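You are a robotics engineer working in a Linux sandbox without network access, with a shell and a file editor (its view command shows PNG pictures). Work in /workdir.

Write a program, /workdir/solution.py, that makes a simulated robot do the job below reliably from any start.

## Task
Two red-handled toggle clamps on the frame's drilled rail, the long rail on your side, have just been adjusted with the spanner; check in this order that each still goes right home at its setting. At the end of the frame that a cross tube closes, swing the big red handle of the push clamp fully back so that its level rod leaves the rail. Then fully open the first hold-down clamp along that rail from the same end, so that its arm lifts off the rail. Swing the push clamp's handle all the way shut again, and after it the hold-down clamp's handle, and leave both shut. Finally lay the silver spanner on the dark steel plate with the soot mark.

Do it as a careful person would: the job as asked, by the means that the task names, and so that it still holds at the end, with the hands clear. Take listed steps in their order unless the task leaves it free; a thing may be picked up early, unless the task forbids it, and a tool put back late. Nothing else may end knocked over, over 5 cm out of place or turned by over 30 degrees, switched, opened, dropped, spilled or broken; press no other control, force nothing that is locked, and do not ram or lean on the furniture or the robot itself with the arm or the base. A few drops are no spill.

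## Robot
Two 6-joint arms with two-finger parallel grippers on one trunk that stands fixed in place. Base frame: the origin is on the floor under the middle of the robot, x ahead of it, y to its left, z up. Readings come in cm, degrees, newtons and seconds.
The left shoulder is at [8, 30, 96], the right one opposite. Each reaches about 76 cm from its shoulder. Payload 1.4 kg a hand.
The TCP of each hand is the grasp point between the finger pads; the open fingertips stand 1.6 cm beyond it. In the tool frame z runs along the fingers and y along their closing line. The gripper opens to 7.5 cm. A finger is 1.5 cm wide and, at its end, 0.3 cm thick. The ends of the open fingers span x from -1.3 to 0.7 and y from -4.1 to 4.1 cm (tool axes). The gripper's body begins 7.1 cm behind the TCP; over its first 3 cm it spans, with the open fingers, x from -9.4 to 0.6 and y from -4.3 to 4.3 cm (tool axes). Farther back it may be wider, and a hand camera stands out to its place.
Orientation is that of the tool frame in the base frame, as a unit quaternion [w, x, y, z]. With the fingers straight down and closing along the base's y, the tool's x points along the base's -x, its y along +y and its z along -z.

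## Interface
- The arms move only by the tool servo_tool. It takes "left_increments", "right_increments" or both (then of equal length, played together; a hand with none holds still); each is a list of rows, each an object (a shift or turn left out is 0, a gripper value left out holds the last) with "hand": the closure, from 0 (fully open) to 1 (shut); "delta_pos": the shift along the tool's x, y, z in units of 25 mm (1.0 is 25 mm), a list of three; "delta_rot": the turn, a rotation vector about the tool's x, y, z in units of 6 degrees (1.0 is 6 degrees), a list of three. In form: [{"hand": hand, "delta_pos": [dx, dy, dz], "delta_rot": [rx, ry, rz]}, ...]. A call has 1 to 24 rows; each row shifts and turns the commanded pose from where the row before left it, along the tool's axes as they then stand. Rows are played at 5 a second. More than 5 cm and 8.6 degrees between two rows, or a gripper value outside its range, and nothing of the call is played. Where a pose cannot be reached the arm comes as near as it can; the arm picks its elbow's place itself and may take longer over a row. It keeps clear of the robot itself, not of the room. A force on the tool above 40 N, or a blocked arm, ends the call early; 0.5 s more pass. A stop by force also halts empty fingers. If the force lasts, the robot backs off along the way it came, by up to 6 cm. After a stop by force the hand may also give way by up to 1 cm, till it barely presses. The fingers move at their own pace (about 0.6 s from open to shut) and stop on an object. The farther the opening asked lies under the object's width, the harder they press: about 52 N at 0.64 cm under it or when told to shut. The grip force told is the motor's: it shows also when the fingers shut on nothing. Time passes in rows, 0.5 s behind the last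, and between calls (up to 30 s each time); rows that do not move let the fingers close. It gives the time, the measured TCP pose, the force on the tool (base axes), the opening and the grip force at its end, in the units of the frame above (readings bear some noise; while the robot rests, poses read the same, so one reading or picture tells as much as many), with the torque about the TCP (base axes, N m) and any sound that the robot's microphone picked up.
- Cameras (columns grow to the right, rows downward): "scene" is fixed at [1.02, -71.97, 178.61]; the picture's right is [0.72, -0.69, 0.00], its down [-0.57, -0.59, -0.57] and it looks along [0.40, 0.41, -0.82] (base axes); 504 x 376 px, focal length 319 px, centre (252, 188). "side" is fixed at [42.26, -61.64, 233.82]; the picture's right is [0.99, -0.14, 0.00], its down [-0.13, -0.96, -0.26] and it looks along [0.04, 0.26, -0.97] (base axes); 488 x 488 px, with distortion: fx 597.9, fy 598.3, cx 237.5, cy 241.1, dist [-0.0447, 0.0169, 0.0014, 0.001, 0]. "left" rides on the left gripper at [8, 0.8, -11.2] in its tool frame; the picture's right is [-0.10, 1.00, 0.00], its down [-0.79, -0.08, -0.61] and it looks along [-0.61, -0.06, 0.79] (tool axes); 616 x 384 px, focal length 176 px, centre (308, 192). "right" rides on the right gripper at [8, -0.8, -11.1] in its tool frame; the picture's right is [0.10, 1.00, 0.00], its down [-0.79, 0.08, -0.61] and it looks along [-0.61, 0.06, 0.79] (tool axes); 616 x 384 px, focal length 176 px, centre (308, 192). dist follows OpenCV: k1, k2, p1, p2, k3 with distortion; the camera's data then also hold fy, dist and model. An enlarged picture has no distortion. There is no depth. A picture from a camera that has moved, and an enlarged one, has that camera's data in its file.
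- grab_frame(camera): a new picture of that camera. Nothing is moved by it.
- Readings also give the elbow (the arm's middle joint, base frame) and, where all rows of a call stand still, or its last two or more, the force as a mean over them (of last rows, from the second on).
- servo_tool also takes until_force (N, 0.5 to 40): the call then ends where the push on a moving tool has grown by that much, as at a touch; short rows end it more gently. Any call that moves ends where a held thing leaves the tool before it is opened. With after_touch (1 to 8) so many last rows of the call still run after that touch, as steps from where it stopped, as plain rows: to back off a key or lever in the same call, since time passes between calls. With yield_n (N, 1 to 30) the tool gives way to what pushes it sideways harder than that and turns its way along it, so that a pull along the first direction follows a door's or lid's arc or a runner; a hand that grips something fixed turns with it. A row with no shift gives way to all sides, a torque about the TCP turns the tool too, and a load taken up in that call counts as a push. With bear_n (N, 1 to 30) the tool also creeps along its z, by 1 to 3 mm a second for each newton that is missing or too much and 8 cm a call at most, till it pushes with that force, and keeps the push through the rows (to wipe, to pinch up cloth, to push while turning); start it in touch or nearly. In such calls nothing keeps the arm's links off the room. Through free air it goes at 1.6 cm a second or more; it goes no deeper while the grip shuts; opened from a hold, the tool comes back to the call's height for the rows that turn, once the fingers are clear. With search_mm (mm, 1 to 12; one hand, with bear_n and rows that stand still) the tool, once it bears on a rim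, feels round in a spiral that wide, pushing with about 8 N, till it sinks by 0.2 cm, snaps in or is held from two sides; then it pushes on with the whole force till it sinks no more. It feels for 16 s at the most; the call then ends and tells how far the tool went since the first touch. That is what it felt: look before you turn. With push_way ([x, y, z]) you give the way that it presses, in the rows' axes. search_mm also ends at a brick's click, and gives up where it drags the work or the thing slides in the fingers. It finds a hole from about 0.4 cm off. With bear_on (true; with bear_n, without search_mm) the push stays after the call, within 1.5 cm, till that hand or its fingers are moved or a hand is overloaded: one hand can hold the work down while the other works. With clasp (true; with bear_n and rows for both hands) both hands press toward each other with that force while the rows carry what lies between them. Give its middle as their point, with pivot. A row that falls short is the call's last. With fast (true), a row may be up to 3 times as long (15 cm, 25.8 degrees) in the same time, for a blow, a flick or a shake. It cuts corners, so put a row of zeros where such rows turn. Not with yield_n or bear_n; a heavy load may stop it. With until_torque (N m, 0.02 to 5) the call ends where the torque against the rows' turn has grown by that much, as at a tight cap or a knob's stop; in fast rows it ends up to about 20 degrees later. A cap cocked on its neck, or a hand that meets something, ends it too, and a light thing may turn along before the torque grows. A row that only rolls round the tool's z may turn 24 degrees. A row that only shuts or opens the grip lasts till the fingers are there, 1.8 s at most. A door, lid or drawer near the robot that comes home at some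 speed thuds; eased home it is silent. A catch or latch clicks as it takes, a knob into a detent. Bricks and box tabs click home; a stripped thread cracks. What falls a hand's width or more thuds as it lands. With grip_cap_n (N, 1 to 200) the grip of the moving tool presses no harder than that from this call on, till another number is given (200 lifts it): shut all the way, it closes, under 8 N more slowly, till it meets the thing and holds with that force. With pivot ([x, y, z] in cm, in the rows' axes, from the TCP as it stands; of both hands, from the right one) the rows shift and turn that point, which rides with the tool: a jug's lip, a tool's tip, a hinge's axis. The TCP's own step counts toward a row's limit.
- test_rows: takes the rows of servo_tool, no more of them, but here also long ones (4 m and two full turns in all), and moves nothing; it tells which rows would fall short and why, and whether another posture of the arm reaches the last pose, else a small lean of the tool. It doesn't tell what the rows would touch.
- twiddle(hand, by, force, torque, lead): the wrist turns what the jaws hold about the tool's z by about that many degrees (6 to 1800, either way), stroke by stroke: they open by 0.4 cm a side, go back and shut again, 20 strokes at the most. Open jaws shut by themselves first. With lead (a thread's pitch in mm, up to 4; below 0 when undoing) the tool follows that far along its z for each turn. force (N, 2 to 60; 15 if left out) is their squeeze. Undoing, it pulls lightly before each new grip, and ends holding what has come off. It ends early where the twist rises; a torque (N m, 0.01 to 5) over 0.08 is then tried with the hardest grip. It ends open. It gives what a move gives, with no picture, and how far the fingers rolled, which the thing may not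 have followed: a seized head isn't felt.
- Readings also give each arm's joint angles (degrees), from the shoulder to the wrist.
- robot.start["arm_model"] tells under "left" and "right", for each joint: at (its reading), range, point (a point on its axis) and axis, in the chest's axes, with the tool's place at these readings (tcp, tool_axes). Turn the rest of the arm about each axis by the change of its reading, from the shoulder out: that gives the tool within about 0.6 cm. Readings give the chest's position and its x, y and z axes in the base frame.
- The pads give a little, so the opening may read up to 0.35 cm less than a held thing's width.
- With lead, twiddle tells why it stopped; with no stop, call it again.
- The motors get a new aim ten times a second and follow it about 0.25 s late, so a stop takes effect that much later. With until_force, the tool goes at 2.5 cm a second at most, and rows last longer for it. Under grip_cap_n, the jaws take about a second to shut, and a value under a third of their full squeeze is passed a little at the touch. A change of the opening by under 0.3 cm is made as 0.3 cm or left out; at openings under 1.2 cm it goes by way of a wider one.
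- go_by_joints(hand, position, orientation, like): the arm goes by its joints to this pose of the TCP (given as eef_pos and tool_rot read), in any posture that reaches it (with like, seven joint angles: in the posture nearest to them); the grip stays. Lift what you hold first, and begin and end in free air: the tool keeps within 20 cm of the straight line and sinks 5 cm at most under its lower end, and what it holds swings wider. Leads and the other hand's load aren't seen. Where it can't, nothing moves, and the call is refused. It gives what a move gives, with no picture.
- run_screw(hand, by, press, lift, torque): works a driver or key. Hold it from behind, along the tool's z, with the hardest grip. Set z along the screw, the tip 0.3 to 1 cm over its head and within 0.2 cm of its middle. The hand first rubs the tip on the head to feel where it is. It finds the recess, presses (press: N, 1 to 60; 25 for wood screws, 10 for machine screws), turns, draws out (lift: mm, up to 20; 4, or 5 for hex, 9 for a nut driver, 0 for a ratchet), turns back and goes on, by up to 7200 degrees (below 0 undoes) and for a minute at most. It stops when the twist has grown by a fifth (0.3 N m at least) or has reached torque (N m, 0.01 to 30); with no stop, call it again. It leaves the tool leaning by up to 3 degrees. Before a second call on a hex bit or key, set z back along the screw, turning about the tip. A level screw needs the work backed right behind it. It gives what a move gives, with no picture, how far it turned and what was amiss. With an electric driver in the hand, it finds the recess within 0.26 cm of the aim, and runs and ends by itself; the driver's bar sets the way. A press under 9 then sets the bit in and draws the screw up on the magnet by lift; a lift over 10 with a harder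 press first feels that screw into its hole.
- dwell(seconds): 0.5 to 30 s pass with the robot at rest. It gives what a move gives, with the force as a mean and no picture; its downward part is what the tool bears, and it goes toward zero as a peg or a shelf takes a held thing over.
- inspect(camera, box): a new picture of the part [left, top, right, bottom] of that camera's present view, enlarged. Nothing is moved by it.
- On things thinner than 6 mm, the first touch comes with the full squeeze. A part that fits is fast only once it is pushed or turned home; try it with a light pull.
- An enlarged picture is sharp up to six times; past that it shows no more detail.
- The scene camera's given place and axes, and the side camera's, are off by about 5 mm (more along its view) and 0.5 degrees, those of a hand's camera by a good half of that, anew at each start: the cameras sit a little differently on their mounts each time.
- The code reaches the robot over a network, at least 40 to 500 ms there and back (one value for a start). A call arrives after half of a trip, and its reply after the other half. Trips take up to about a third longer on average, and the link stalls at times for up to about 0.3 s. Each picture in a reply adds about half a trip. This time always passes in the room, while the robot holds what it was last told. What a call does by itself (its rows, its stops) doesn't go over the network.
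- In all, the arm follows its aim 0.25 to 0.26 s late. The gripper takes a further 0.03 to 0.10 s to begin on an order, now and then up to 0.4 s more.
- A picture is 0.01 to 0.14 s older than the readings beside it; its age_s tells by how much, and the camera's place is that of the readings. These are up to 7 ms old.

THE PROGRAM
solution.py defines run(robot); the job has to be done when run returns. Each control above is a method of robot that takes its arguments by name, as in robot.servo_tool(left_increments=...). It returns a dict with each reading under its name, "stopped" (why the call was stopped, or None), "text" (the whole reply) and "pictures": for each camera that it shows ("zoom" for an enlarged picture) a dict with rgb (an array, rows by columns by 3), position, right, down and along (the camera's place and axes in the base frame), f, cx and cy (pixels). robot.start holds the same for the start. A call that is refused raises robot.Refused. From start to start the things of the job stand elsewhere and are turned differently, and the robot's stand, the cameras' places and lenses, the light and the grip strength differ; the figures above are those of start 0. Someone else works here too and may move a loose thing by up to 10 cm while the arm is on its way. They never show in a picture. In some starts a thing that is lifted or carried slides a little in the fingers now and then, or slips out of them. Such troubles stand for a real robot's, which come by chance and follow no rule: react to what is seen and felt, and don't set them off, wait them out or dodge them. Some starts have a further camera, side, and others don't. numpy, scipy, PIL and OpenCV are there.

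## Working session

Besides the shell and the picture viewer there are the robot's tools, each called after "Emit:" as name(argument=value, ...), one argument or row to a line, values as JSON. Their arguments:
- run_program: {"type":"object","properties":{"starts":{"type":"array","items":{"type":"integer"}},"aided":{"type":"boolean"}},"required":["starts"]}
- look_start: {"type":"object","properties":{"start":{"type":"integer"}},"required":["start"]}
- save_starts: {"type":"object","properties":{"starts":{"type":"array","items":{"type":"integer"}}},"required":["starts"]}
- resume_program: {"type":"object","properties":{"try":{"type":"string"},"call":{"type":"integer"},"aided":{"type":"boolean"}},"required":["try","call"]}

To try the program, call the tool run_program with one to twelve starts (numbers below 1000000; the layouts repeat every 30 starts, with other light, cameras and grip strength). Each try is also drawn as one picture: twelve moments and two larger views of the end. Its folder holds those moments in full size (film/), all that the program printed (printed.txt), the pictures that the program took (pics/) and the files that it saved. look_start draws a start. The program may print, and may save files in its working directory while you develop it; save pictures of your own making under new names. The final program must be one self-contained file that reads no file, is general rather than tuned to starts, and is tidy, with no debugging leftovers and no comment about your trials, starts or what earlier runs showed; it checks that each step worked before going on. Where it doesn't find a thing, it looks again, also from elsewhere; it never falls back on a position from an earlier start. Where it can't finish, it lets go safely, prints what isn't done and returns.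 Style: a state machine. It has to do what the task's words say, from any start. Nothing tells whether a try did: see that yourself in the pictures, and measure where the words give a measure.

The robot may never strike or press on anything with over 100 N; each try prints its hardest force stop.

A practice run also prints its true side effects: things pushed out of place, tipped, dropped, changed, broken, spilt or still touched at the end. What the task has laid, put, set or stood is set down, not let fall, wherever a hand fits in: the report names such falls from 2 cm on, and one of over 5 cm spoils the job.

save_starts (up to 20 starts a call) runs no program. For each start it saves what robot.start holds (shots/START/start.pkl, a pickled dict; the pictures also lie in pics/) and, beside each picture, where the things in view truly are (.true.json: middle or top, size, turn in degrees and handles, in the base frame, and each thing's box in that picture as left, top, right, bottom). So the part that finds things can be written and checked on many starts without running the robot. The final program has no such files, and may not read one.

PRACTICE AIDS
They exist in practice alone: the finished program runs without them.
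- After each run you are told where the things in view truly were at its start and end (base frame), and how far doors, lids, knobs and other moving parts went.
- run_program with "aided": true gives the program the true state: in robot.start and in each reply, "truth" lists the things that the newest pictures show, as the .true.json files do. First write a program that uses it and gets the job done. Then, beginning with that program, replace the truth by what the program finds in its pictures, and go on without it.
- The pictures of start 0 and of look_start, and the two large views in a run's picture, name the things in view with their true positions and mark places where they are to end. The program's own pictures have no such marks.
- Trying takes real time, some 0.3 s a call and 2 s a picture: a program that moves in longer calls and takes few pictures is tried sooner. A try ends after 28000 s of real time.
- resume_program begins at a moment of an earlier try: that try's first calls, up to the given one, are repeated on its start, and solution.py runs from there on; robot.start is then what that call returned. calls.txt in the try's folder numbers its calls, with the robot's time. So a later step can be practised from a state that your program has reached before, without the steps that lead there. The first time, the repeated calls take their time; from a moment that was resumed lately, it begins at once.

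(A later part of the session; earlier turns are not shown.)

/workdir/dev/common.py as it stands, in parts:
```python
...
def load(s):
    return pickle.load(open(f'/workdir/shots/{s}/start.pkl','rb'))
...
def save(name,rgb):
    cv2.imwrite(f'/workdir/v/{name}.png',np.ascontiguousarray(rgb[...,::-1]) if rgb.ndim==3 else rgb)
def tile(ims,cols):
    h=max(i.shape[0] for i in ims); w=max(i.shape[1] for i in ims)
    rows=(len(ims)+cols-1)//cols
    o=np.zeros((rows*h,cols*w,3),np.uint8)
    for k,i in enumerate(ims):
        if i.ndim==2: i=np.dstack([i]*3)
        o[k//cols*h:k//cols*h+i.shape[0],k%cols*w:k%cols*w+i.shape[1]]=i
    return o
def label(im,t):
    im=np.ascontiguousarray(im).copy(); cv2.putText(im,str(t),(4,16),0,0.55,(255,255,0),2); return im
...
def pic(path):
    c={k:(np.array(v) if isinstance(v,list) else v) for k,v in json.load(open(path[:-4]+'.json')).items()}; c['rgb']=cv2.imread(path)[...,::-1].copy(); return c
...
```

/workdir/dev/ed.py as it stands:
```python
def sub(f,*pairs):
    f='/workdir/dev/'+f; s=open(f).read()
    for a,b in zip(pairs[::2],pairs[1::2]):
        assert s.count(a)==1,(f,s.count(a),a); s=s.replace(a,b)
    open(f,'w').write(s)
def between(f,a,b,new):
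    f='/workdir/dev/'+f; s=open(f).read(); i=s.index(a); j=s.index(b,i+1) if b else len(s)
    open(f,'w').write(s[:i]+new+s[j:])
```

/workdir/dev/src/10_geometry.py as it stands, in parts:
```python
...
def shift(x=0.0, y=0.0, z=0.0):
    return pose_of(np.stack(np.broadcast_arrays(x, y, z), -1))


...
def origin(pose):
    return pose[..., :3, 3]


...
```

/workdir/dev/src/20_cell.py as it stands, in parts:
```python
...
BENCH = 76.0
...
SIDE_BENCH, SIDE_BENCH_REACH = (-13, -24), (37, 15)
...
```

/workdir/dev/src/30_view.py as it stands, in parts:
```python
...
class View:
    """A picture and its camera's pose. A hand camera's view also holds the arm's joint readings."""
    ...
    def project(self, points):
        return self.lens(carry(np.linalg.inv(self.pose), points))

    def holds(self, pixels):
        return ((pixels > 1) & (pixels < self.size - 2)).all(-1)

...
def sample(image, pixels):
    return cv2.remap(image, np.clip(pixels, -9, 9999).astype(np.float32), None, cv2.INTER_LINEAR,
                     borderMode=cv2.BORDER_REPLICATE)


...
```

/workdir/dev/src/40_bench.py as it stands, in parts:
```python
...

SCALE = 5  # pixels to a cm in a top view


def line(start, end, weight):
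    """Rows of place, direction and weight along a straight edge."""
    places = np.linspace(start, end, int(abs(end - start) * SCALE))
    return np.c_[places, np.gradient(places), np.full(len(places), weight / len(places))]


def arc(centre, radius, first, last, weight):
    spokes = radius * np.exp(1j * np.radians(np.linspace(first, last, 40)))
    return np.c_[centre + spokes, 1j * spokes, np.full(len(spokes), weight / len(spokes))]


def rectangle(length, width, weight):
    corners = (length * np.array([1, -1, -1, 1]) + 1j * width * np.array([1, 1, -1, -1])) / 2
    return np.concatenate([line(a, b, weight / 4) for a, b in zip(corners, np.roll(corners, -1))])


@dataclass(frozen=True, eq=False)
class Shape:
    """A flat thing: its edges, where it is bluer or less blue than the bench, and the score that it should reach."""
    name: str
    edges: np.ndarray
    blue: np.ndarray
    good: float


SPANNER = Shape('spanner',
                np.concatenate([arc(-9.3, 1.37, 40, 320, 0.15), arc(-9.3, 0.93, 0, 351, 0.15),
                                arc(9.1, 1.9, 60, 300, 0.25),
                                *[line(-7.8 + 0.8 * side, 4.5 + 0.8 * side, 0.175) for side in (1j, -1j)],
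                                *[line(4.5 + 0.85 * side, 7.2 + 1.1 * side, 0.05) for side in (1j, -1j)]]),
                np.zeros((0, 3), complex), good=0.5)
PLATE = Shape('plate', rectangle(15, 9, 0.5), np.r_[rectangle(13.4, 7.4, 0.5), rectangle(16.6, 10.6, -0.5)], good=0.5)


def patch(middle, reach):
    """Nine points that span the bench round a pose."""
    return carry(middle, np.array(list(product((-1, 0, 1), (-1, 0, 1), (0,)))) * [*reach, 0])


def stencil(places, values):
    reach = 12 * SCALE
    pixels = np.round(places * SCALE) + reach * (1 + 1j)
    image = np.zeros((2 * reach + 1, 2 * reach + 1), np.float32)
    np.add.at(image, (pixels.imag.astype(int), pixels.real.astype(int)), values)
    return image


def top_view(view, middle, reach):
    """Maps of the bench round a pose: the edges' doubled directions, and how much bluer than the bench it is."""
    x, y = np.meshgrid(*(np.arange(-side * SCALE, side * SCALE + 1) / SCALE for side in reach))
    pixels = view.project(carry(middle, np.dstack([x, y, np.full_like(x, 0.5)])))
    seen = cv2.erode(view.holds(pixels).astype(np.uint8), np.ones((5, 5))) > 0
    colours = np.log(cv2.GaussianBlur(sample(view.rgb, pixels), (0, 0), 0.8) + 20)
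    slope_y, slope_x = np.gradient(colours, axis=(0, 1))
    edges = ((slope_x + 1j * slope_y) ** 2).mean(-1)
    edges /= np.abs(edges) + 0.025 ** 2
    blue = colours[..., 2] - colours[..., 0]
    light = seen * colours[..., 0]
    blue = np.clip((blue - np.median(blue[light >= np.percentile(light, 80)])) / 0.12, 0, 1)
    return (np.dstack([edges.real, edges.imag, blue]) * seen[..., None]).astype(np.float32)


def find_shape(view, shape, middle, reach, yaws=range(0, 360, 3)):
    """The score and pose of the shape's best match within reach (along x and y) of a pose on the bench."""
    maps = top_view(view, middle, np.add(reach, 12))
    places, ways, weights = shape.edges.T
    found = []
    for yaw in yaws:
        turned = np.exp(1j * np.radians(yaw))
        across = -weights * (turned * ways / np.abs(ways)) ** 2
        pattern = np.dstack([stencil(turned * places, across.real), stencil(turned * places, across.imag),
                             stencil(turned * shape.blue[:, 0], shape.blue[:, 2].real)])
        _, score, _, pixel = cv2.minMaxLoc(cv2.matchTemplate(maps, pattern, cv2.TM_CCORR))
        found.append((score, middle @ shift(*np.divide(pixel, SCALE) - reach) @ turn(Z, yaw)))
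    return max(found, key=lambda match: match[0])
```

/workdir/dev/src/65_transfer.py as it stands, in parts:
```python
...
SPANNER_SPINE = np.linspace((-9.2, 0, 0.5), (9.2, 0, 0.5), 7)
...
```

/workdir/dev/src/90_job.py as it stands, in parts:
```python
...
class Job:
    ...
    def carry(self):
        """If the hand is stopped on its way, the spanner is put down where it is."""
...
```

```bash
cd /workdir/dev; cat src/90_job.py; cat harness.py; cat sm.py
```

```text
# ---------------------------------------------------------------------------------------------
# The job
# ---------------------------------------------------------------------------------------------

class State(Enum):
    RAISE_ARMS = 'raising the arms'
    FIND_JIG = 'finding the clamps'
    CALIBRATE = 'calibrating the cameras'
    OPEN_PUSH = 'opening the push clamp'
    OPEN_HOLD = 'opening the hold-down clamp'
    SHUT_PUSH = 'shutting the push clamp'
    SHUT_HOLD = 'shutting the hold-down clamp'
    SURVEY_BENCH = 'finding the spanner and the plate'
    PICK_UP = 'picking up the spanner'
    CARRY = 'carrying the spanner'
    SET_DOWN = 'laying the spanner on the plate'
    RETIRE = 'taking the hands away'
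    GIVE_UP = 'giving up'
    DONE = 'done'


STEPS = (State.OPEN_PUSH, State.OPEN_HOLD, State.SHUT_PUSH, State.SHUT_HOLD, State.SET_DOWN, State.RETIRE)
MOST_VISITS = 9
AHEAD = np.linspace((60, -35, 95), (60, 35, 95), 5)
SHANK_WIDTHS = 1.1, 2.6


class Job:
    """Each state is a method of its name that returns the next state. After a setback it is entered again."""

    def __init__(self, robot):
        self.robot, self.cell = robot, Cell(robot)
        self.arm = self.cell.arms[0]
        self.visits, self.finished = Counter(), set()
        self.spanner = self.plate = self.transfer = None

    def run(self):
        state = State.RAISE_ARMS
        while state is not State.DONE:
            self.visits[state] += 1
            if self.visits[state] > MOST_VISITS:
                state = State.GIVE_UP
            try:
                state = getattr(self, state.name.lower())()
            except (Setback, self.robot.Refused) as trouble:
                print(f'While {state.value}: {trouble}')

    def raise_arms(self):
        """A hand may begin right beside a handle, so a first look at the jig comes before any move."""
        self.cell.find_jig([self.cell.whole_view(name) for name in self.cell.cameras])
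        for arm in self.cell.arms:
            self.cell.lift(arm)
        for arm in self.cell.arms:
            self.cell.rest(arm, AHEAD, always=True)
        return State.FIND_JIG

    def find_jig(self):
        """At each further look the arms swing aside and their cameras help."""
        cell, again = self.cell, self.visits[State.FIND_JIG] - 1
        views = []
        for arm in cell.arms if again else ():
            yaw = (0, 60, 30, -20)[again % 4] * arm.outward
            cell.travel(arm, arm.model.forward(np.array([yaw, -25, 95, 70, 0, 0])))
            views.append(cell.whole_view(arm.side))
        if not cell.find_jig([cell.whole_view(name) for name in cell.cameras] + views):
            raise Setback('no pattern of red grips is in sight')
        bench = origin(cell.jig @ shift(*SIDE_BENCH, BENCH))
        self.arm = min(cell.arms, key=lambda arm: norm(arm.model.base - bench))
        return State.CALIBRATE

    def calibrate(self):
        self.cell.make_way(self.arm)
        self.cell.calibrate(self.arm)
        self.cell.note_shut_clamps()
        return State.OPEN_PUSH

    def move_handle(self, clamp, goal, state, following):
        """An open handle, which is harder to measure, may read a little short if it was felt to meet its stop."""
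        stalled = self.cell.work(clamp, goal)
        if abs(self.cell.angles[clamp] - goal) > (2.5 if not goal else 1.5 * self.visits[state] if stalled else 1):
            return state
        self.finished.add(state)
        return following

    def open_push(self):
        return self.move_handle(PUSH, PUSH.travel, State.OPEN_PUSH, State.OPEN_HOLD)

    def open_hold(self):
        return self.move_handle(HOLD, HOLD.travel, State.OPEN_HOLD, State.SHUT_PUSH)

    def shut_push(self):
        return self.move_handle(PUSH, 0, State.SHUT_PUSH, State.SHUT_HOLD)

    def shut_hold(self):
        return self.move_handle(HOLD, 0, State.SHUT_HOLD, State.SURVEY_BENCH)

    def survey_bench(self):
        """Plans the spanner's next move, or finds that it lies well on the plate."""
        self.plate = self.cell.locate(self.arm, PLATE, self.plate)
        self.spanner = self.cell.locate(self.arm, SPANNER, self.spanner)
        along, across, _ = origin(np.linalg.inv(self.plate) @ self.spanner)
        if np.hypot(along / 3, across / 2) < 1:
            self.finished.add(State.SET_DOWN)
            return State.RETIRE
        self.transfer = next_transfer(self.cell.room(self.arm), self.spanner, self.plate)
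        return State.PICK_UP

    def still_there(self, shape, pose):
        """Whether the hand's camera, as it stands, shows the thing where it was found."""
        score, _ = find_shape(self.cell.whole_view(self.arm.side), shape, pose, (1, 1), yaws=(-3, 0, 3))
        return score > 0.6 * shape.good

    def holds_spanner(self):
        return SHANK_WIDTHS[0] < self.arm.opening < SHANK_WIDTHS[1]

    def let_go(self):
        arm = self.arm
        arm.relax()
        arm.set_fingers(4.5)
        arm.move([shift(z=1.5) @ arm.pose, shift(z=3) @ arm.pose @ shift(z=-3)], pace=1.2)

    def pick_up(self):
        arm, way = self.arm, self.transfer.way @ self.transfer.grip
        arm.set_fingers(4.5)
        self.cell.travel(arm, shift(z=HOVER_HEIGHT) @ way[0])
        if not self.still_there(SPANNER, self.spanner):
            return State.SURVEY_BENCH
        arm.touch_down(way[0])
        arm.set_fingers(0)
        if self.holds_spanner():
            return State.CARRY
        self.let_go()
        return State.SURVEY_BENCH

    def carry(self):
        """If the hand is stopped on its way, the spanner is put down where it is."""
        arm, way = self.arm, self.transfer.way @ self.transfer.grip
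        arrived = arm.play(way[1:-1], pace=1.5)
        if not arrived:
            spanner = arm.pose @ np.linalg.inv(self.transfer.grip)
            self.transfer.way[-1] = shift(*origin(spanner)[:2], BENCH) @ turn(Z, bearing(spanner[:3, X]))
        self.spanner = self.transfer.way[-1]
        return State.SET_DOWN

    def set_down(self):
        if self.arm.opening > 0.3:
            self.arm.touch_down(self.spanner @ self.transfer.grip)
        self.let_go()
        return State.SURVEY_BENCH

    def retire(self):
        for arm in self.cell.arms:
            self.cell.rest(arm, AHEAD, always=True)
        print('Both clamps were opened fully and are shut again; the spanner lies on the plate.')
        return State.DONE

    def give_up(self):
        for arm in self.cell.arms:
            with suppress(Setback, self.robot.Refused):
                arm.set_fingers(4.5)
                self.cell.rest(arm, AHEAD, always=True)
        print('Not done:', '; '.join(step.value for step in STEPS if step not in self.finished))
        return State.DONE


def run(robot):
    Job(robot).run()
# ---- dev harness ----
import pickle, time as _t, traceback
np.set_printoptions(precision=2,suppress=True,linewidth=200)
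class Spy:
    def __init__(s,robot):
        s._r=robot; s.start=robot.start; s.Refused=robot.Refused; s.T={}; s.n=0; s.log=[]; s.t=0; s.note(robot.start)
    def note(s,r):
        for x in r.get('truth') or []: s.T[x['name']]=x
        s.t=r.get('time_s',s.t)
        if 'right_eef_pos' in r: s.last={k:v for k,v in r.items() if k.startswith(('left','right'))}
    def __getattr__(s,k):
        f=getattr(s._r,k)
        def g(**kw):
            r=f(**kw); s.n+=1; s.note(r)
            o=[l[:90] for l in r['text'].split('\n') if 'out of reach' in l or 'sound' in l or 'would' in l]
            if r['stopped'] or o: print(f'  [{s.n}]',r['stopped'],o)
            s.log.append(dict(n=s.n,k=k,kw={a:b for a,b in kw.items() if 'incr' not in a},T={a:s.T.get(a) for a in ('near push clamp','drilled rail near clamp','spanner','wide test plate')},read=s.last,t=s.t,text=r['text'] if r['stopped'] or o else ''))
            return r
        return g
    def ang(s,c): return s.T.get('near push clamp' if c is PUSH else 'drilled rail near clamp',{}).get('now')
SPY=None
def after(owner,name,fn):
    old=getattr(owner,name) if owner else globals()[name]
    def new(*a,**k):
        r=old(*a,**k); fn(r,*a,**k); return r
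    if owner: setattr(owner,name,new)
    else: globals()[name]=new
def _ob(r,cell,views,least,target=None):
    if target or VERBOSE: print(f'  [{SPY.n}] obs',views[0].name,' '.join(f'{m:.1f}'.replace('0.','.') for m in r.values()),cell.calibration.state[:3])
after(Cell,'observe',_ob); VERBOSE=False; SHOWN=set()
def _cal(r,cell,arm):
    if arm not in SHOWN: SHOWN.add(arm); print(f'[{SPY.n}] t{SPY.t:.0f} cal',arm.side,cell.calibration.state[:3],cell.calibration.state[cell.calibration.slots[arm.side]].round(1))
after(Cell,'calibrate',_cal)
after(Cell,'plan_stroke',lambda r,*a:print(f'[{SPY.n}] t{SPY.t:.0f}',r[0].side,r[1].clamp.name,round(r[1].start,1),r[1].end,'h',r[1].heading,'roll',r[1].roll,r[1].pitches))
after(Cell,'take_hold',lambda r,c,arm,s,q:print(f'  [{SPY.n}] hold',r,arm.opening,SPY.last[arm.side+'_grasp_force'],'true',SPY.ang(s.clamp)))
after(None,'read_angle',lambda r,v,j,k,c:print(f'  [{SPY.n}] angle {v.name} {r[0]:.1f}+-{r[1]**.5:.1f} m {r[2]:.2f} true',SPY.ang(c)))
def traced(name):
    old=globals()[name]
    def new(arm,s,*a):
        n=len(SPY.log); r=old(arm,s,*a); k='near push clamp' if s.clamp is PUSH else 'drilled rail near clamp'
        print(' ',name,' '.join(f"{(e['T'][k] or {}).get('now',0):.0f}/{e['read'][arm.side+'_grip_width']:.1f}" for e in SPY.log[n:])); return r
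    globals()[name]=new
traced('swing'); traced('lever_over')
_run=run
def run(robot):
    global SPY
    SPY=Spy(robot)
    if NO_SIDE: robot.start['pictures'].pop('side',None)
    t=_t.process_time()
    try: _run(SPY)
    except Exception: traceback.print_exc(file=__import__('sys').stdout)
    print('END calls',SPY.n,'time',SPY.t,'cpu',round(_t.process_time()-t))
    pickle.dump(SPY.log,open('log.pkl','wb')); print(' '*2500)
def _tp(shape):
    t=SPY.T.get('spanner' if shape is SPANNER else 'wide test plate')
    return (t['centre'],t['yaw'],t.get('tilt')) if t else ''
after(None,'find_shape',lambda r,v,sh,*a,**k:print(f'  [{SPY.n}] find {sh.name} {v.name} {r[0]:.2f}',origin(r[1])[:2].round(1),round(float(bearing(r[1][:3,0]))),_tp(sh)))
def _nt(t,room,sp,pl):
    g=t.grip; print(f'[{SPY.n}] t{SPY.t:.0f} transfer c{t.cost:.2f} lean',np.degrees(np.arccos(-g[2,2])).round(),'off',origin(g@shift(.2,0,1.6))[0].round(1),'to',origin(t.way[-1]).round(1),bearing(t.way[-1][:3,0]).round())
after(None,'next_transfer',_nt)
def _st(tag):
    def f(r,job):
        a=job.arm; print(f'[{SPY.n}] {tag}>{r.name}',origin(a.pose@shift(.2,0,1.6)).round(1),'w',a.opening,_tp(SPANNER))
    return f
for _n in ('pick_up','carry','set_down'): after(Job,_n,_st(_n))
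after(Arm,'touch_down',lambda r,a,p:print(f'  [{SPY.n}] touch',origin(a.pose-p).round(1),[e['read'][a.side+'_eef_pos'][2] for e in SPY.log[-5:]],_tp(SPANNER)))
import sys,glob,re
for d in sorted(glob.glob(f'/workdir/runs/{sys.argv[1]}_start*'),key=lambda d:int(d.split('start')[-1])):
    t=[l.rstrip() for l in open(d+'/printed.txt') if l.strip()]; o=[]
    for l in t:
        if m:=re.search(r'\] t\d+ (\w)\w+ (\w)\S+ clamp (\S+) (\S+) h (\S+) roll (\S+)',l): o.append(f' {m[1]}{m[2].upper()}'+(f'h{m[5]}' if m[5]!='0' else ''))
        elif 'hold False' in l: o.append('!w'+l.split()[3])
        elif m:=re.search(r'angle (\w+) (\S+)\+-(\S+) m (\S+) true (\S+)',l):
            a=float(m[2]); tr=a if m[5]=='None' else float(m[5])
            if not o[-1].startswith('>') or m[5]=='None': o.append(f'>{tr:.0f}')
            if abs(a-tr)>2 or float(m[4])<.6 or m[1] in('left','right'): o.append(f'>({m[1]} {a:.0f}±{m[3]} m{m[4]})')
        elif m:=re.search(r'find (\w)\w+ (\w+) (\S+) \[\s*(\S+)\s+(\S+?)\s*\] \S+ ?(?:\(\[(\S+), (\S+),)?',l):
            e=((float(m[4])-float(m[6]))**2+(float(m[5])-float(m[7]))**2)**.5 if m[6] else 0
            o.append(f' {m[1].upper() if m[2]=="right" else m[1]}{m[3][1:]}'+(f'*{e:.0f}' if e>2.5 else ''))
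        elif m:=re.search(r'transfer (\S+) lean (\d+)\S* off (\S+)',l): o.append(f' T[{m[1]} l{m[2]} o{m[3]}]')
        elif m:=re.search(r'(pick_up|carry|set_down)>(\w).* w (\S+)',l): o.append(f' {m[1][:4]}>{m[2]}'+(f'{m[3]}' if m[1]!='set_down' else ''))
        elif m:=re.search(r'touch \[.* (\S+?) ?\] \[',l): o.append(f' z{m[1]}')
        elif 'blocked' in l: o.append('b')
        elif re.search(r'obs |swing|lever_over|hold True|\] t\d+ cal|^Both',l): pass
        elif l.startswith('END'): o.append(' '+l[4:])
        else: o.append('\n   '+l[:130]+'\n')
    print(d.split('start')[-1]+':'+''.join(o))
```

```bash
cd /workdir/dev; cat ed.py; cat base.py common.py | head -120; cat tf.py; cat td.py; ls ../runs | tail -30; ls ../shots | wc -l
```

```text
def sub(f,*pairs):
    f='/workdir/dev/'+f; s=open(f).read()
    for a,b in zip(pairs[::2],pairs[1::2]):
        assert s.count(a)==1,(f,s.count(a),a); s=s.replace(a,b)
    open(f,'w').write(s)
def between(f,a,b,new):
    f='/workdir/dev/'+f; s=open(f).read(); i=s.index(a); j=s.index(b,i+1) if b else len(s)
    open(f,'w').write(s[:i]+new+s[j:])
from common import *
import time,sys
for f in sorted(glob.glob('/workdir/dev/src/[1-8]*.py')): exec(compile(open(f).read(),f,'exec'))
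np.set_printoptions(precision=2,suppress=True,linewidth=200)
def true_jig(T):
    P=np.array(T['near push clamp']['pivot']); a=-np.array(T['near push clamp']['axis']); u=np.cross(a,[0,0,1])
    return shift(P[0],P[1])@turn(Z,bearing(u))
def pose_from(st,side):
    return pose_of(st[side+'_eef_pos'],Rotation.from_quat(np.roll(st[side+'_tool_rot'],-1)).as_matrix())
def run_views(run,s):
    L=runlog(run); K={k:Kinematics(load(s%30),k) for k in ('right','left')}; out=[]
    for e in L.values():
        if 'pic' in e:
            n=e['kw']['camera']; v=View(n,pic(e['pic']),K[n].inverse(pose_from(e['read'],n))[0] if n in K else None)
            v.e=e; v.angles=dict.fromkeys(CLAMPS,0.); 
            for c,k in ((PUSH,'near push clamp'),(HOLD,'drilled rail near clamp')): v.angles[c]=(e['T'].get(k) or {}).get('now',0)
            out.append(v)
    return out,K
import pickle, json, glob, numpy as np, cv2
def load(s):
    return pickle.load(open(f'/workdir/shots/{s}/start.pkl','rb'))
def truth(s):
    t={}
    for f in glob.glob(f'/workdir/shots/{s}/pics/*.true.json'):
        for th in json.load(open(f))['things']:
            t[th['name']]=th
    return t
def save(name,rgb):
    cv2.imwrite(f'/workdir/v/{name}.png',np.ascontiguousarray(rgb[...,::-1]) if rgb.ndim==3 else rgb)
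def tile(ims,cols):
    h=max(i.shape[0] for i in ims); w=max(i.shape[1] for i in ims)
    rows=(len(ims)+cols-1)//cols
    o=np.zeros((rows*h,cols*w,3),np.uint8)
    for k,i in enumerate(ims):
        if i.ndim==2: i=np.dstack([i]*3)
        o[k//cols*h:k//cols*h+i.shape[0],k%cols*w:k%cols*w+i.shape[1]]=i
    return o
def label(im,t):
    im=np.ascontiguousarray(im).copy(); cv2.putText(im,str(t),(4,16),0,0.55,(255,255,0),2); return im
def project(c,p):
    d=np.asarray(p,float)-c['position']; z=d@np.array(c['along']); x=d@np.array(c['right'])/z; y=d@np.array(c['down'])/z
    if 'dist' in c:
        k1,k2,p1,p2,k3=c['dist']; r=x*x+y*y; g=1+k1*r+k2*r*r+k3*r**3
        x,y=x*g+2*p1*x*y+p2*(r+2*x*x),y*g+p1*(r+2*y*y)+2*p2*x*y
    return np.stack([c['cx']+c['f']*x,c['cy']+c.get('fy',c['f'])*y],-1)
def pic(path):
    c={k:(np.array(v) if isinstance(v,list) else v) for k,v in json.load(open(path[:-4]+'.json')).items()}; c['rgb']=cv2.imread(path)[...,::-1].copy(); return c
def rect(c,o,a,b,ra,rb,s,grid=None):
    A,B=np.meshgrid(np.arange(ra[0],ra[1],1/s),np.arange(rb[1],rb[0],-1/s))
    uv=project(c,np.array(o)+A[...,None]*np.array(a)+B[...,None]*np.array(b)).astype(np.float32)-0.5
    im=cv2.remap(c['rgb'],uv[...,0],uv[...,1],cv2.INTER_CUBIC)
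    if grid:
        ov=im.copy()
        for x in np.arange(np.ceil(ra[0]/grid)*grid,ra[1],grid):
            X=int((x-ra[0])*s); cv2.line(ov,(X,0),(X,im.shape[0]),(0,255,255),1); cv2.putText(im,f'{x:g}',(X+1,10),0,0.35,(255,255,0)); cv2.putText(ov,f'{x:g}',(X+1,10),0,0.35,(255,255,0))
        for y in np.arange(np.ceil(rb[0]/grid)*grid,rb[1],grid):
            Y=int((rb[1]-y)*s); cv2.line(ov,(0,Y),(im.shape[1],Y),(0,255,255),1); cv2.putText(im,f'{y:g}',(0,Y-1),0,0.35,(255,255,0)); cv2.putText(ov,f'{y:g}',(0,Y-1),0,0.35,(255,255,0))
        im=cv2.addWeighted(im,0.75,ov,0.25,0)
    return im
def runlog(run):
    d=sorted(glob.glob(f'/workdir/runs/{run}'))[-1]; L=pickle.load(open(d+'/log.pkl','rb'))
    fs=sorted([f for f in glob.glob(d+'/pics/*.png') if '/000_' not in f],key=lambda f:int(f.split('/')[-1].split('_')[0]))
    for e,f in zip([e for e in L if e['k'] in ('grab_frame','inspect')],fs): e['pic']=f
    return {e['n']:e for e in L}
# detector data: rectified views with truth, from aided runs
from base import *
import pickle,os
def P(t,z): return shift(*t['centre'][:2],z)@turn(Z,t['yaw'])
D=pickle.load(open('det.pkl','rb')) if os.path.exists('det.pkl') else {}
for d in sorted(glob.glob('/workdir/runs/*_start*')):
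    run=d.split('/')[-1]
    if int(run[:3])<16 or run in D or not os.path.exists(d+'/log.pkl'): continue
    s=int(run.split('start')[1]); V,K=run_views(run,s); T=truth(s%30)
    if not V or not V[-1].e['T'].get('spanner'): continue
    C=Calibration(true_jig(T),['scene','side'],K)
    for v in V:
        if v.e['n']<=45: C.observe([v],v.angles,1.4)
    import re
    ns=[int(m) for m in re.findall(r'\[(\d+)\] find',open(d+'/printed.txt').read())]
    D[run]=[dict(n=v.e['n'],k=v.e['k'],name=v.name,pic=v.e['pic'],pose=C.camera(v),jig=C.jig(),sp=P(v.e['T']['spanner'],76),pl=P(v.e['T']['wide test plate'],76)) for v in V if v.e['n'] in ns]
pickle.dump(D,open('det.pkl','wb')); print(sum(map(len,D.values())))
from base import *
def P(t,z): return shift(*t['centre'][:2],z)@turn(Z,t['yaw'])
t0=time.time()
for s in range(0,30):
    st=load(s); T=truth(s); J=true_jig(T); o=[]
    for n in ('scene','side'):
        v=View(n,st['pictures'][n])
        for sh,k in ((SPANNER,'spanner'),(PLATE,'wide test plate')):
            sc,p=find_shape(v,sh,J@shift(-13,-24,76),(37,15)); t=P(T[k],76); d=norm(origin(p-t)); a=wrap(bearing(p[:3,0])-T[k]['yaw']); a=wrap(2*a)/2 if sh is PLATE else a
            o.append(f"{sc:.2f} {d:4.1f} {a:4.0f}{'*' if d>3.5 or abs(a)>10 else ' '}")
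    print(s,' | '.join(o))
print(time.time()-t0)
008_start7
009_start7
010_start7
011_start2
011_start7
013_start2
013_start7
014_start2
014_start7
015_start2
015_start25
015_start26
016_start25
016_start26
016_start3
016_start8
017_start0
017_start11
017_start12
017_start21
017_start26
017_start28
017_start29
017_start5
018_start14
018_start15
018_start21
018_start25
018_start5
018_start7
50
```

View /workdir/start0/pics/000_scene.png

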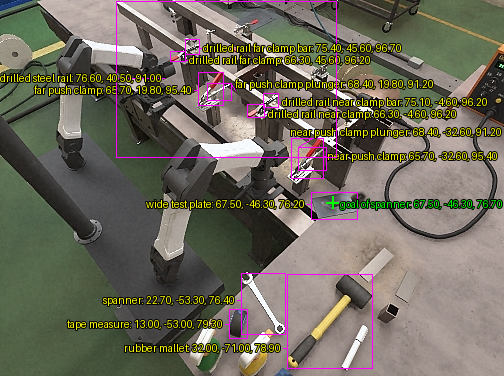

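```bash
cd /workdir/dev; python3 tf.py; cat > tg.py <<'E'
from base import *
D=pickle.load(open('det.pkl','rb'))
ims=[];ims2=[]
def crop(v,p,r=(13,6),s=8):
    x,y=np.meshgrid(np.arange(-r[0]*s,r[0]*s)/s,np.arange(-r[1]*s,r[1]*s)/s)
    return sample(v.rgb,v.project(carry(p,np.dstack([x,y,x*0+.5])))).astype(np.uint8)
seen=set()
for run,L in D.items():
    for e in L:
        if e['name']!='right' or e['k']!='inspect': continue
        v=View('right',pic(e['pic']),np.zeros(6)); v.pose=e['pose']
        for sh,k,out in ((SPANNER,'sp',ims),(PLATE,'pl',ims2)):
            if (run,k) in seen: continue
            c=v.project(origin(e[k])[None])[0]
            if (np.abs(c/v.size-.5)<.2).all():
                sc,p=find_shape(v,sh,e[k],(5,5),range(-9,10,3)); out.append(label(crop(v,p),f'{run[9:]} {sc:.2f}')); seen.add((run,k))
save('g',tile(ims+ims2,6))
E
python3 tg.py
```

```text
169
```

View /workdir/v/g.png

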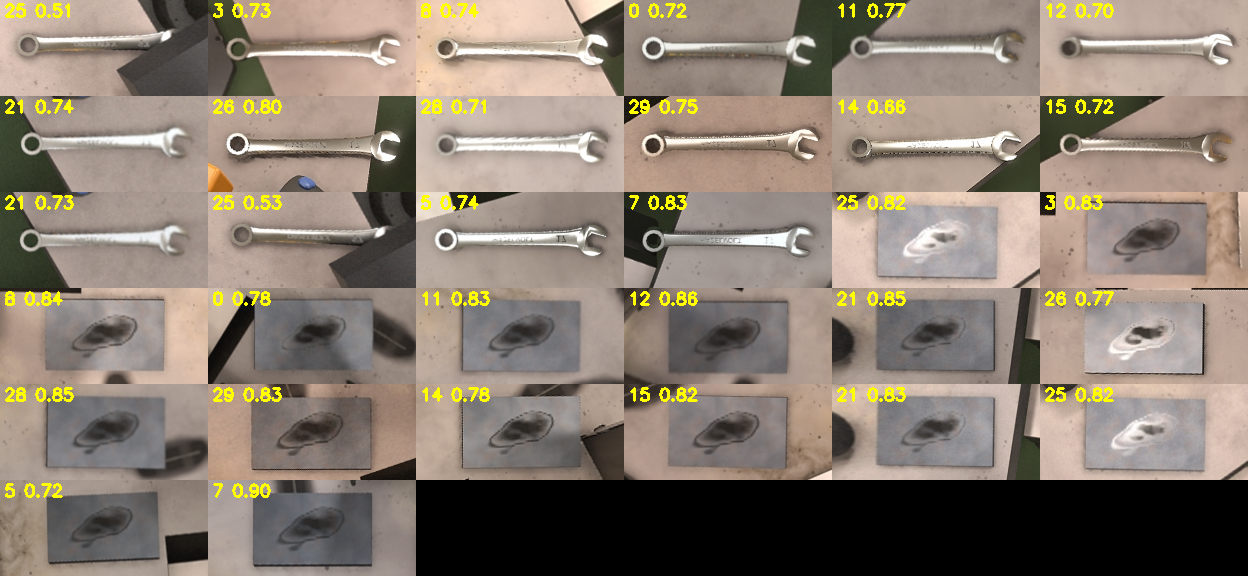

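```bash
cd /workdir/dev; nproc; cat > th.py <<'E'
from base import *
from multiprocessing import Pool
cv2.setNumThreads(1)
D=pickle.load(open('det.pkl','rb'))
def mk(ring,hole,jaw,shank,neck,b,nb):
    e=np.concatenate([arc(-9.3, 1.37, 40, 320, ring), arc(-9.3, 0.93, 0, 351, hole), arc(9.1, 1.9, 60, 300, jaw),
       *[line(-7.8 + 0.8 * side, 4.5 + 0.8 * side, shank/2) for side in (1j, -1j)],*[line(4.5 + 0.85 * side, 7.2 + 1.1 * side, neck/2) for side in (1j, -1j)]])
    bl=np.concatenate([line(-7.5+0j,7.5+0j,b),*[line(-7+2*s,6+2*s,-nb/2) for s in (1j,-1j)]])
    return Shape('s',e,bl,.5)
SH=[SPANNER,mk(.15,.15,.25,.35,.1,.12,.12),mk(.2,.2,.2,.3,.1,.12,.12),mk(.2,.25,.2,.27,.08,.1,.1)]
def job(a):
    run,e=a
    v=View(e['name'],pic(e['pic']),np.zeros(6) if e['name']=='right' else None); v.pose=e['pose']
    mid=e['jig']@shift(*SIDE_BENCH,BENCH); o=[]
    spine=v.project(carry(e['sp'],SPANNER_SPINE*1.15)); vis=v.holds(spine).all()
    t=[find_shape(v,sh,e['sp'],(5,5),range(-9,10,3)) for sh in SH]
    w=View(e['name'],pic(e['pic']),v.joints); w.pose=v.pose
    p=t[0][1] if vis else e['sp']
    m=np.zeros(w.rgb.shape[:2],np.uint8); cv2.fillConvexPoly(m,np.clip(v.project(carry(p,np.array([(12,2.6,.5),(12,-2.6,.5),(-12,-2.6,.5),(-12,2.6,.5)]))),-3000,3000).astype(np.int32),1)
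    if v.holds(spine).any(): w.rgb=cv2.inpaint(w.rgb.astype(np.uint8),m,3,cv2.INPAINT_TELEA).astype(np.float32)
    f=[find_shape(w,sh,mid,SIDE_BENCH_REACH,range(0,360,6))[0] for sh in SH]
    return run,e['n'],e['name'],e['k'],vis,[x[0] for x in t],f
A=[(r,e) for r,L in D.items() for e in L if e['k']=='inspect']
R=Pool(4).map(job,A); pickle.dump(R,open('th.pkl','wb'))
for name in('right','scene','side'):
    T=np.array([r[5] for r in R if r[2]==name and r[4]]); F=np.array([r[6] for r in R if r[2]==name])
    print(name,len(T),len(F)); print(np.sort(T,0)[:10].T); print(-np.sort(-F,0)[:10].T)
    if name!='right': print('wins',np.mean([np.array(r[5])>r[6] for r in R if r[2]==name and r[4]],0))
E
time python3 th.py
```

```text
2
right 61 80
[[0.51 0.53 0.61 0.61 0.62 0.62 0.62 0.64 0.66 0.66]
 [0.54 0.54 0.55 0.55 0.56 0.57 0.62 0.63 0.63 0.63]
 [0.57 0.57 0.58 0.58 0.6  0.6  0.62 0.63 0.64 0.64]
 [0.56 0.58 0.6  0.6  0.61 0.62 0.63 0.63 0.64 0.65]]
[[0.67 0.56 0.55 0.54 0.53 0.51 0.51 0.51 0.5  0.5 ]
 [0.67 0.56 0.55 0.54 0.53 0.53 0.52 0.51 0.51 0.51]
 [0.66 0.53 0.53 0.52 0.52 0.51 0.51 0.5  0.5  0.5 ]
 [0.64 0.52 0.52 0.51 0.51 0.51 0.51 0.49 0.49 0.49]]
scene 33 33
[[0.51 0.55 0.55 0.56 0.57 0.57 0.57 0.59 0.62 0.63]
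 [0.54 0.55 0.56 0.57 0.57 0.57 0.57 0.62 0.63 0.64]
 [0.55 0.56 0.58 0.59 0.59 0.59 0.59 0.62 0.63 0.63]
 [0.55 0.56 0.57 0.58 0.58 0.59 0.6  0.63 0.63 0.63]]
[[0.66 0.66 0.64 0.64 0.63 0.63 0.59 0.58 0.56 0.56]
 [0.66 0.66 0.64 0.64 0.63 0.63 0.59 0.58 0.56 0.56]
 [0.64 0.64 0.63 0.63 0.63 0.63 0.58 0.57 0.55 0.55]
 [0.62 0.62 0.62 0.62 0.61 0.61 0.56 0.56 0.52 0.52]]
wins [0.97 1.   1.   1.  ]
side 33 33
[[0.24 0.34 0.34 0.35 0.54 0.56 0.57 0.58 0.59 0.59]
 [0.24 0.34 0.35 0.37 0.54 0.58 0.59 0.6  0.61 0.63]
 [0.27 0.32 0.33 0.34 0.52 0.59 0.6  0.61 0.63 0.64]
 [0.29 0.3  0.33 0.34 0.5  0.59 0.61 0.61 0.61 0.62]]
[[0.64 0.63 0.63 0.62 0.62 0.61 0.61 0.58 0.57 0.57]
 [0.63 0.63 0.63 0.62 0.62 0.61 0.61 0.58 0.58 0.58]
 [0.63 0.62 0.62 0.62 0.61 0.61 0.6  0.58 0.58 0.57]
 [0.62 0.61 0.61 0.6  0.6  0.6  0.59 0.57 0.57 0.56]]
wins [0.85 0.85 0.85 0.85]
real	3m10.485s
user	6m10.555s
sys	0m4.714s
```

```bash
cd /workdir/dev; cat > ti.py <<'E'
from base import *
D=pickle.load(open('det.pkl','rb')); R=pickle.load(open('th.pkl','rb'))
def crop(v,p,r=(13,6),s=8):
    x,y=np.meshgrid(np.arange(-r[0]*s,r[0]*s)/s,np.arange(-r[1]*s,r[1]*s)/s)
    return sample(v.rgb,v.project(carry(p,np.dstack([x,y,x*0+.5])))).astype(np.uint8)
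ims=[];FP=[]
for name,k in(('right',24),('scene',6),('side',6)):
  for r in sorted([r for r in R if r[2]==name],key=lambda r:-r[6][0])[:k]:
    e=[e for e in D[r[0]] if e['n']==r[1]][0]
    v=View(e['name'],pic(e['pic']),np.zeros(6) if e['name']=='right' else None); v.pose=e['pose']
    spine=v.project(carry(e['sp'],SPANNER_SPINE*1.15)); vis=v.holds(spine).all()
    p=find_shape(v,SPANNER,e['sp'],(5,5),range(-9,10,3))[1] if vis else e['sp']
    m=np.zeros(v.rgb.shape[:2],np.uint8); cv2.fillConvexPoly(m,np.clip(v.project(carry(p,np.array([(12,2.6,.5),(12,-2.6,.5),(-12,-2.6,.5),(-12,2.6,.5)]))),-3000,3000).astype(np.int32),1)
    if v.holds(spine).any(): v.rgb=cv2.inpaint(v.rgb.astype(np.uint8),m,3,cv2.INPAINT_TELEA).astype(np.float32)
    sc,p=find_shape(v,SPANNER,e['jig']@shift(*SIDE_BENCH,BENCH),SIDE_BENCH_REACH,range(0,360,6))
    ims.append(label(crop(v,p),f'{name[:2]} {r[0][9:]} {sc:.2f}'))
save('g',tile(ims,6))
E
python3 ti.py
```

```text
(no output)
```

View /workdir/v/g.png

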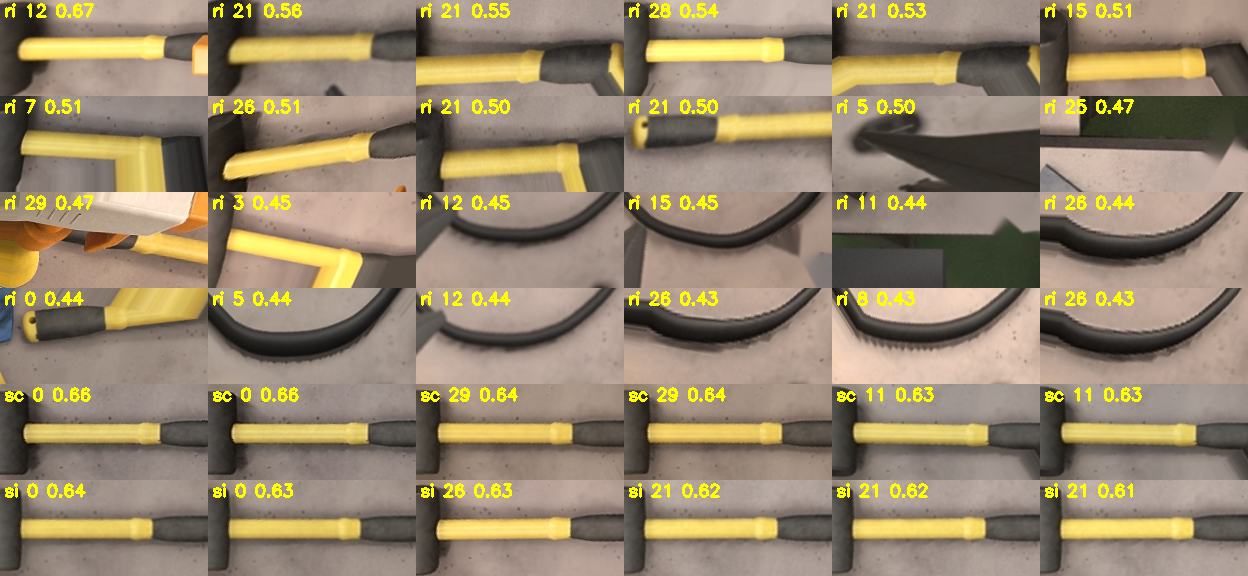

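```bash
cd /workdir/dev; python3 - <<'E'
from ed import *
between('src/40_bench.py','@dataclass(frozen=True, eq=False)\nclass Shape','def patch','''@dataclass(frozen=True, eq=False)
class Shape:
    """A flat steel thing: its edges, where it is bluer or less blue than the bench, and where it is plain grey."""
    name: str
    edges: np.ndarray
    blue: np.ndarray
    grey: np.ndarray


SPANNER = Shape('spanner',
                edges=np.concatenate([arc(-9.3, 1.37, 40, 320, 0.2), arc(-9.3, 0.93, 0, 351, 0.22),
                                      arc(9.1, 1.9, 60, 300, 0.2),
                                      *[line(-7.8 + 0.8 * side, 4.5 + 0.8 * side, 0.15) for side in (1j, -1j)],
                                      *[line(4.5 + 0.85 * side, 7.2 + 1.1 * side, 0.04) for side in (1j, -1j)]]),
                blue=np.concatenate([line(-7 + side, 6 + side, weight)
                                     for side, weight in ((0j, 0.1), (2j, -0.05), (-2j, -0.05))]),
                grey=line(-7 + 0j, 5 + 0j, 0.5))
PLATE = Shape('plate', edges=rectangle(15, 9, 0.5), blue=np.r_[rectangle(13.4, 7.4, 0.5), rectangle(16.6, 10.6, -0.5)],
              grey=rectangle(13.4, 7.4, 0.2))


''')
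sub('src/40_bench.py','SCALE = 5  # pixels to a cm in a top view\n','SCALE = 5  # pixels to a cm in a top view\nGOOD_MATCH = 0.48\n',
'''"""Maps of the bench round a pose: the edges' doubled directions, and how much bluer than the bench it is."""''',
'''"""Maps round a pose: the edges' doubled directions, what is bluer than the bench, what is coloured or black."""''',
'''    blue = colours[..., 2] - colours[..., 0]
    light = seen * colours[..., 0]
    blue = np.clip((blue - np.median(blue[light >= np.percentile(light, 80)])) / 0.12, 0, 1)
    return (np.dstack([edges.real, edges.imag, blue]) * seen[..., None]).astype(np.float32)
''','''    light = colours[..., 0] >= np.percentile(colours[..., 0], 60)
    red, green, blue = np.moveaxis(colours - np.median(colours[light], 0), -1, 0)
    unlike_steel = np.maximum((red - blue - 0.2) / 0.15, (-green - 0.8) / 0.3)
    maps = np.dstack([edges.real, edges.imag, np.clip((blue - red) / 0.12, 0, 1), -np.clip(unlike_steel, 0, 1)])
    return (maps * seen[..., None]).astype(np.float32)
''',
'''stencil(turned * shape.blue[:, 0], shape.blue[:, 2].real)])''','''*[stencil(turned * area[:, 0], area[:, 2].real) for area in (shape.blue, shape.grey)]])''')
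sub('src/70_cell.py','shape.good','GOOD_MATCH'); sub('src/90_job.py','shape.good','GOOD_MATCH')
E
cat > th.py <<'E'
from base import *
from multiprocessing import Pool
cv2.setNumThreads(1)
D=pickle.load(open('det.pkl','rb'))
def crop(v,p,r=(13,6),s=8):
    x,y=np.meshgrid(np.arange(-r[0]*s,r[0]*s)/s,np.arange(-r[1]*s,r[1]*s)/s)
    return sample(v.rgb,v.project(carry(p,np.dstack([x,y,x*0+.5])))).astype(np.uint8)
def job(a):
    run,e,k=a; sh=SPANNER if k=='sp' else PLATE; L,W=(12,2.6) if k=='sp' else (8.5,5.5)
    v=View(e['name'],pic(e['pic']),np.zeros(6) if e['name']=='right' else None); v.pose=e['pose']
    mid=e['jig']@shift(*SIDE_BENCH,BENCH)
    spine=v.project(patch(e[k],(L-1,W-1))); vis=v.holds(spine).all()
    t,p=find_shape(v,sh,e[k],(5,5),range(-9,10,3)); ct=crop(v,p)
    if not vis: p=e[k]
    m=np.zeros(v.rgb.shape[:2],np.uint8); cv2.fillConvexPoly(m,np.clip(v.project(carry(p,np.array([(L,W,.5),(L,-W,.5),(-L,-W,.5),(-L,W,.5)]))),-3000,3000).astype(np.int32),1)
    if v.holds(spine).any(): v.rgb=cv2.inpaint(v.rgb.astype(np.uint8),m,3,cv2.INPAINT_TELEA).astype(np.float32)
    f,p=find_shape(v,sh,mid,SIDE_BENCH_REACH,range(0,360 if k=='sp' else 180,6))
    return dict(run=run,n=e['n'],name=e['name'],k=k,vis=vis,t=t,f=f,ct=ct,cf=crop(v,p))
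A=[(r,e,k) for r,L in D.items() for e in L if e['k']=='inspect' for k in('sp','pl')]
R=Pool(2).map(job,A); pickle.dump(R,open('th.pkl','wb')); ims=[]
for k in('sp','pl'):
  for name in('right','scene','side'):
    Q=[r for r in R if r['name']==name and r['k']==k]; T=sorted([r for r in Q if r['vis']],key=lambda r:r['t']); F=sorted(Q,key=lambda r:-r['f'])
    print(k,name,len(T),np.array([r['t'] for r in T[:8]]),np.array([r['f'] for r in F[:8]]),np.mean([r['t']>r['f'] for r in T]).round(2))
    ims+=[label(r['ct'],f"{name[:2]} {r['run'][9:]} {r['t']:.2f}") for r in T[:3]]+[label(r['cf'],f"F {r['run'][9:]} {r['f']:.2f}") for r in F[:3]]
save('g',tile(ims,6))
E
time python3 th.py
```

```text
sp right 61 [0.56 0.57 0.59 0.59 0.6  0.62 0.63 0.63] [0.48 0.48 0.47 0.45 0.45 0.45 0.45 0.44] 1.0
sp scene 33 [0.52 0.54 0.55 0.56 0.56 0.57 0.57 0.62] [0.5  0.49 0.46 0.45 0.45 0.45 0.44 0.44] 1.0
sp side 33 [0.28 0.29 0.31 0.32 0.51 0.51 0.6  0.6 ] [0.52 0.52 0.52 0.52 0.51 0.51 0.5  0.5 ] 0.85
pl right 73 [0.6  0.6  0.61 0.61 0.61 0.62 0.63 0.63] [0.59 0.5  0.46 0.39 0.38 0.35 0.32 0.3 ] 1.0
pl scene 29 [0.35 0.35 0.36 0.36 0.36 0.37 0.5  0.51] [0.39 0.38 0.38 0.38 0.38 0.37 0.37 0.37] 0.93
pl side 33 [0.54 0.55 0.56 0.64 0.68 0.69 0.69 0.71] [0.44 0.43 0.41 0.41 0.4  0.4  0.4  0.4 ] 1.0
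real	1m44.514s
user	3m19.752s
sys	0m2.206s
```

View /workdir/v/g.png

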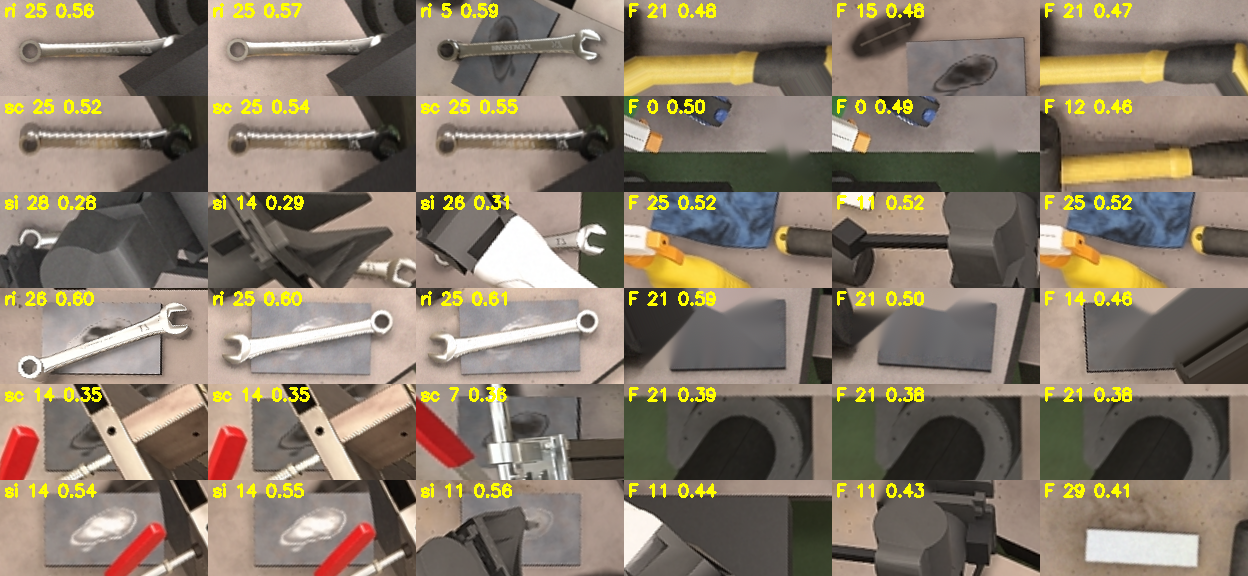

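```bash
cd /workdir/dev; python3 - <<'E'
from ed import *
sub('src/40_bench.py','''grey=line(-7 + 0j, 5 + 0j, 0.5))''','''grey=rectangle(12, 0.8, 0.5))''',
'''    edges /= np.abs(edges) + 0.025 ** 2
''','''    edges /= np.abs(edges) + 0.15 * cv2.dilate(np.abs(edges), np.ones((7, 7))) + 0.02 ** 2
''',
'''    return np.concatenate([line(a, b, weight / 4) for a, b in zip(corners, np.roll(corners, -1))])''',
'''    return np.concatenate([line(a, b, weight * abs(b - a) / (2 * length + 2 * width))
                           for a, b in zip(corners, np.roll(corners, -1))])''')
E
time python3 th.py
```

```text
sp right 61 [0.38 0.38 0.39 0.39 0.42 0.42 0.44 0.44] [0.36 0.34 0.33 0.33 0.33 0.32 0.31 0.31] 1.0
sp scene 33 [0.39 0.41 0.41 0.41 0.42 0.43 0.43 0.43] [0.34 0.33 0.33 0.33 0.33 0.32 0.32 0.32] 1.0
sp side 33 [0.18 0.19 0.21 0.23 0.34 0.36 0.42 0.42] [0.38 0.37 0.37 0.37 0.37 0.37 0.37 0.36] 0.82
pl right 73 [0.56 0.57 0.58 0.59 0.6  0.6  0.6  0.61] [0.52 0.42 0.41 0.35 0.35 0.31 0.31 0.28] 1.0
pl scene 29 [0.28 0.29 0.32 0.33 0.34 0.35 0.42 0.43] [0.39 0.38 0.35 0.35 0.34 0.33 0.31 0.3 ] 0.93
pl side 33 [0.5  0.51 0.52 0.62 0.65 0.66 0.67 0.67] [0.37 0.37 0.36 0.36 0.36 0.35 0.35 0.35] 1.0
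real	1m37.799s
user	3m8.567s
sys	0m2.586s
```

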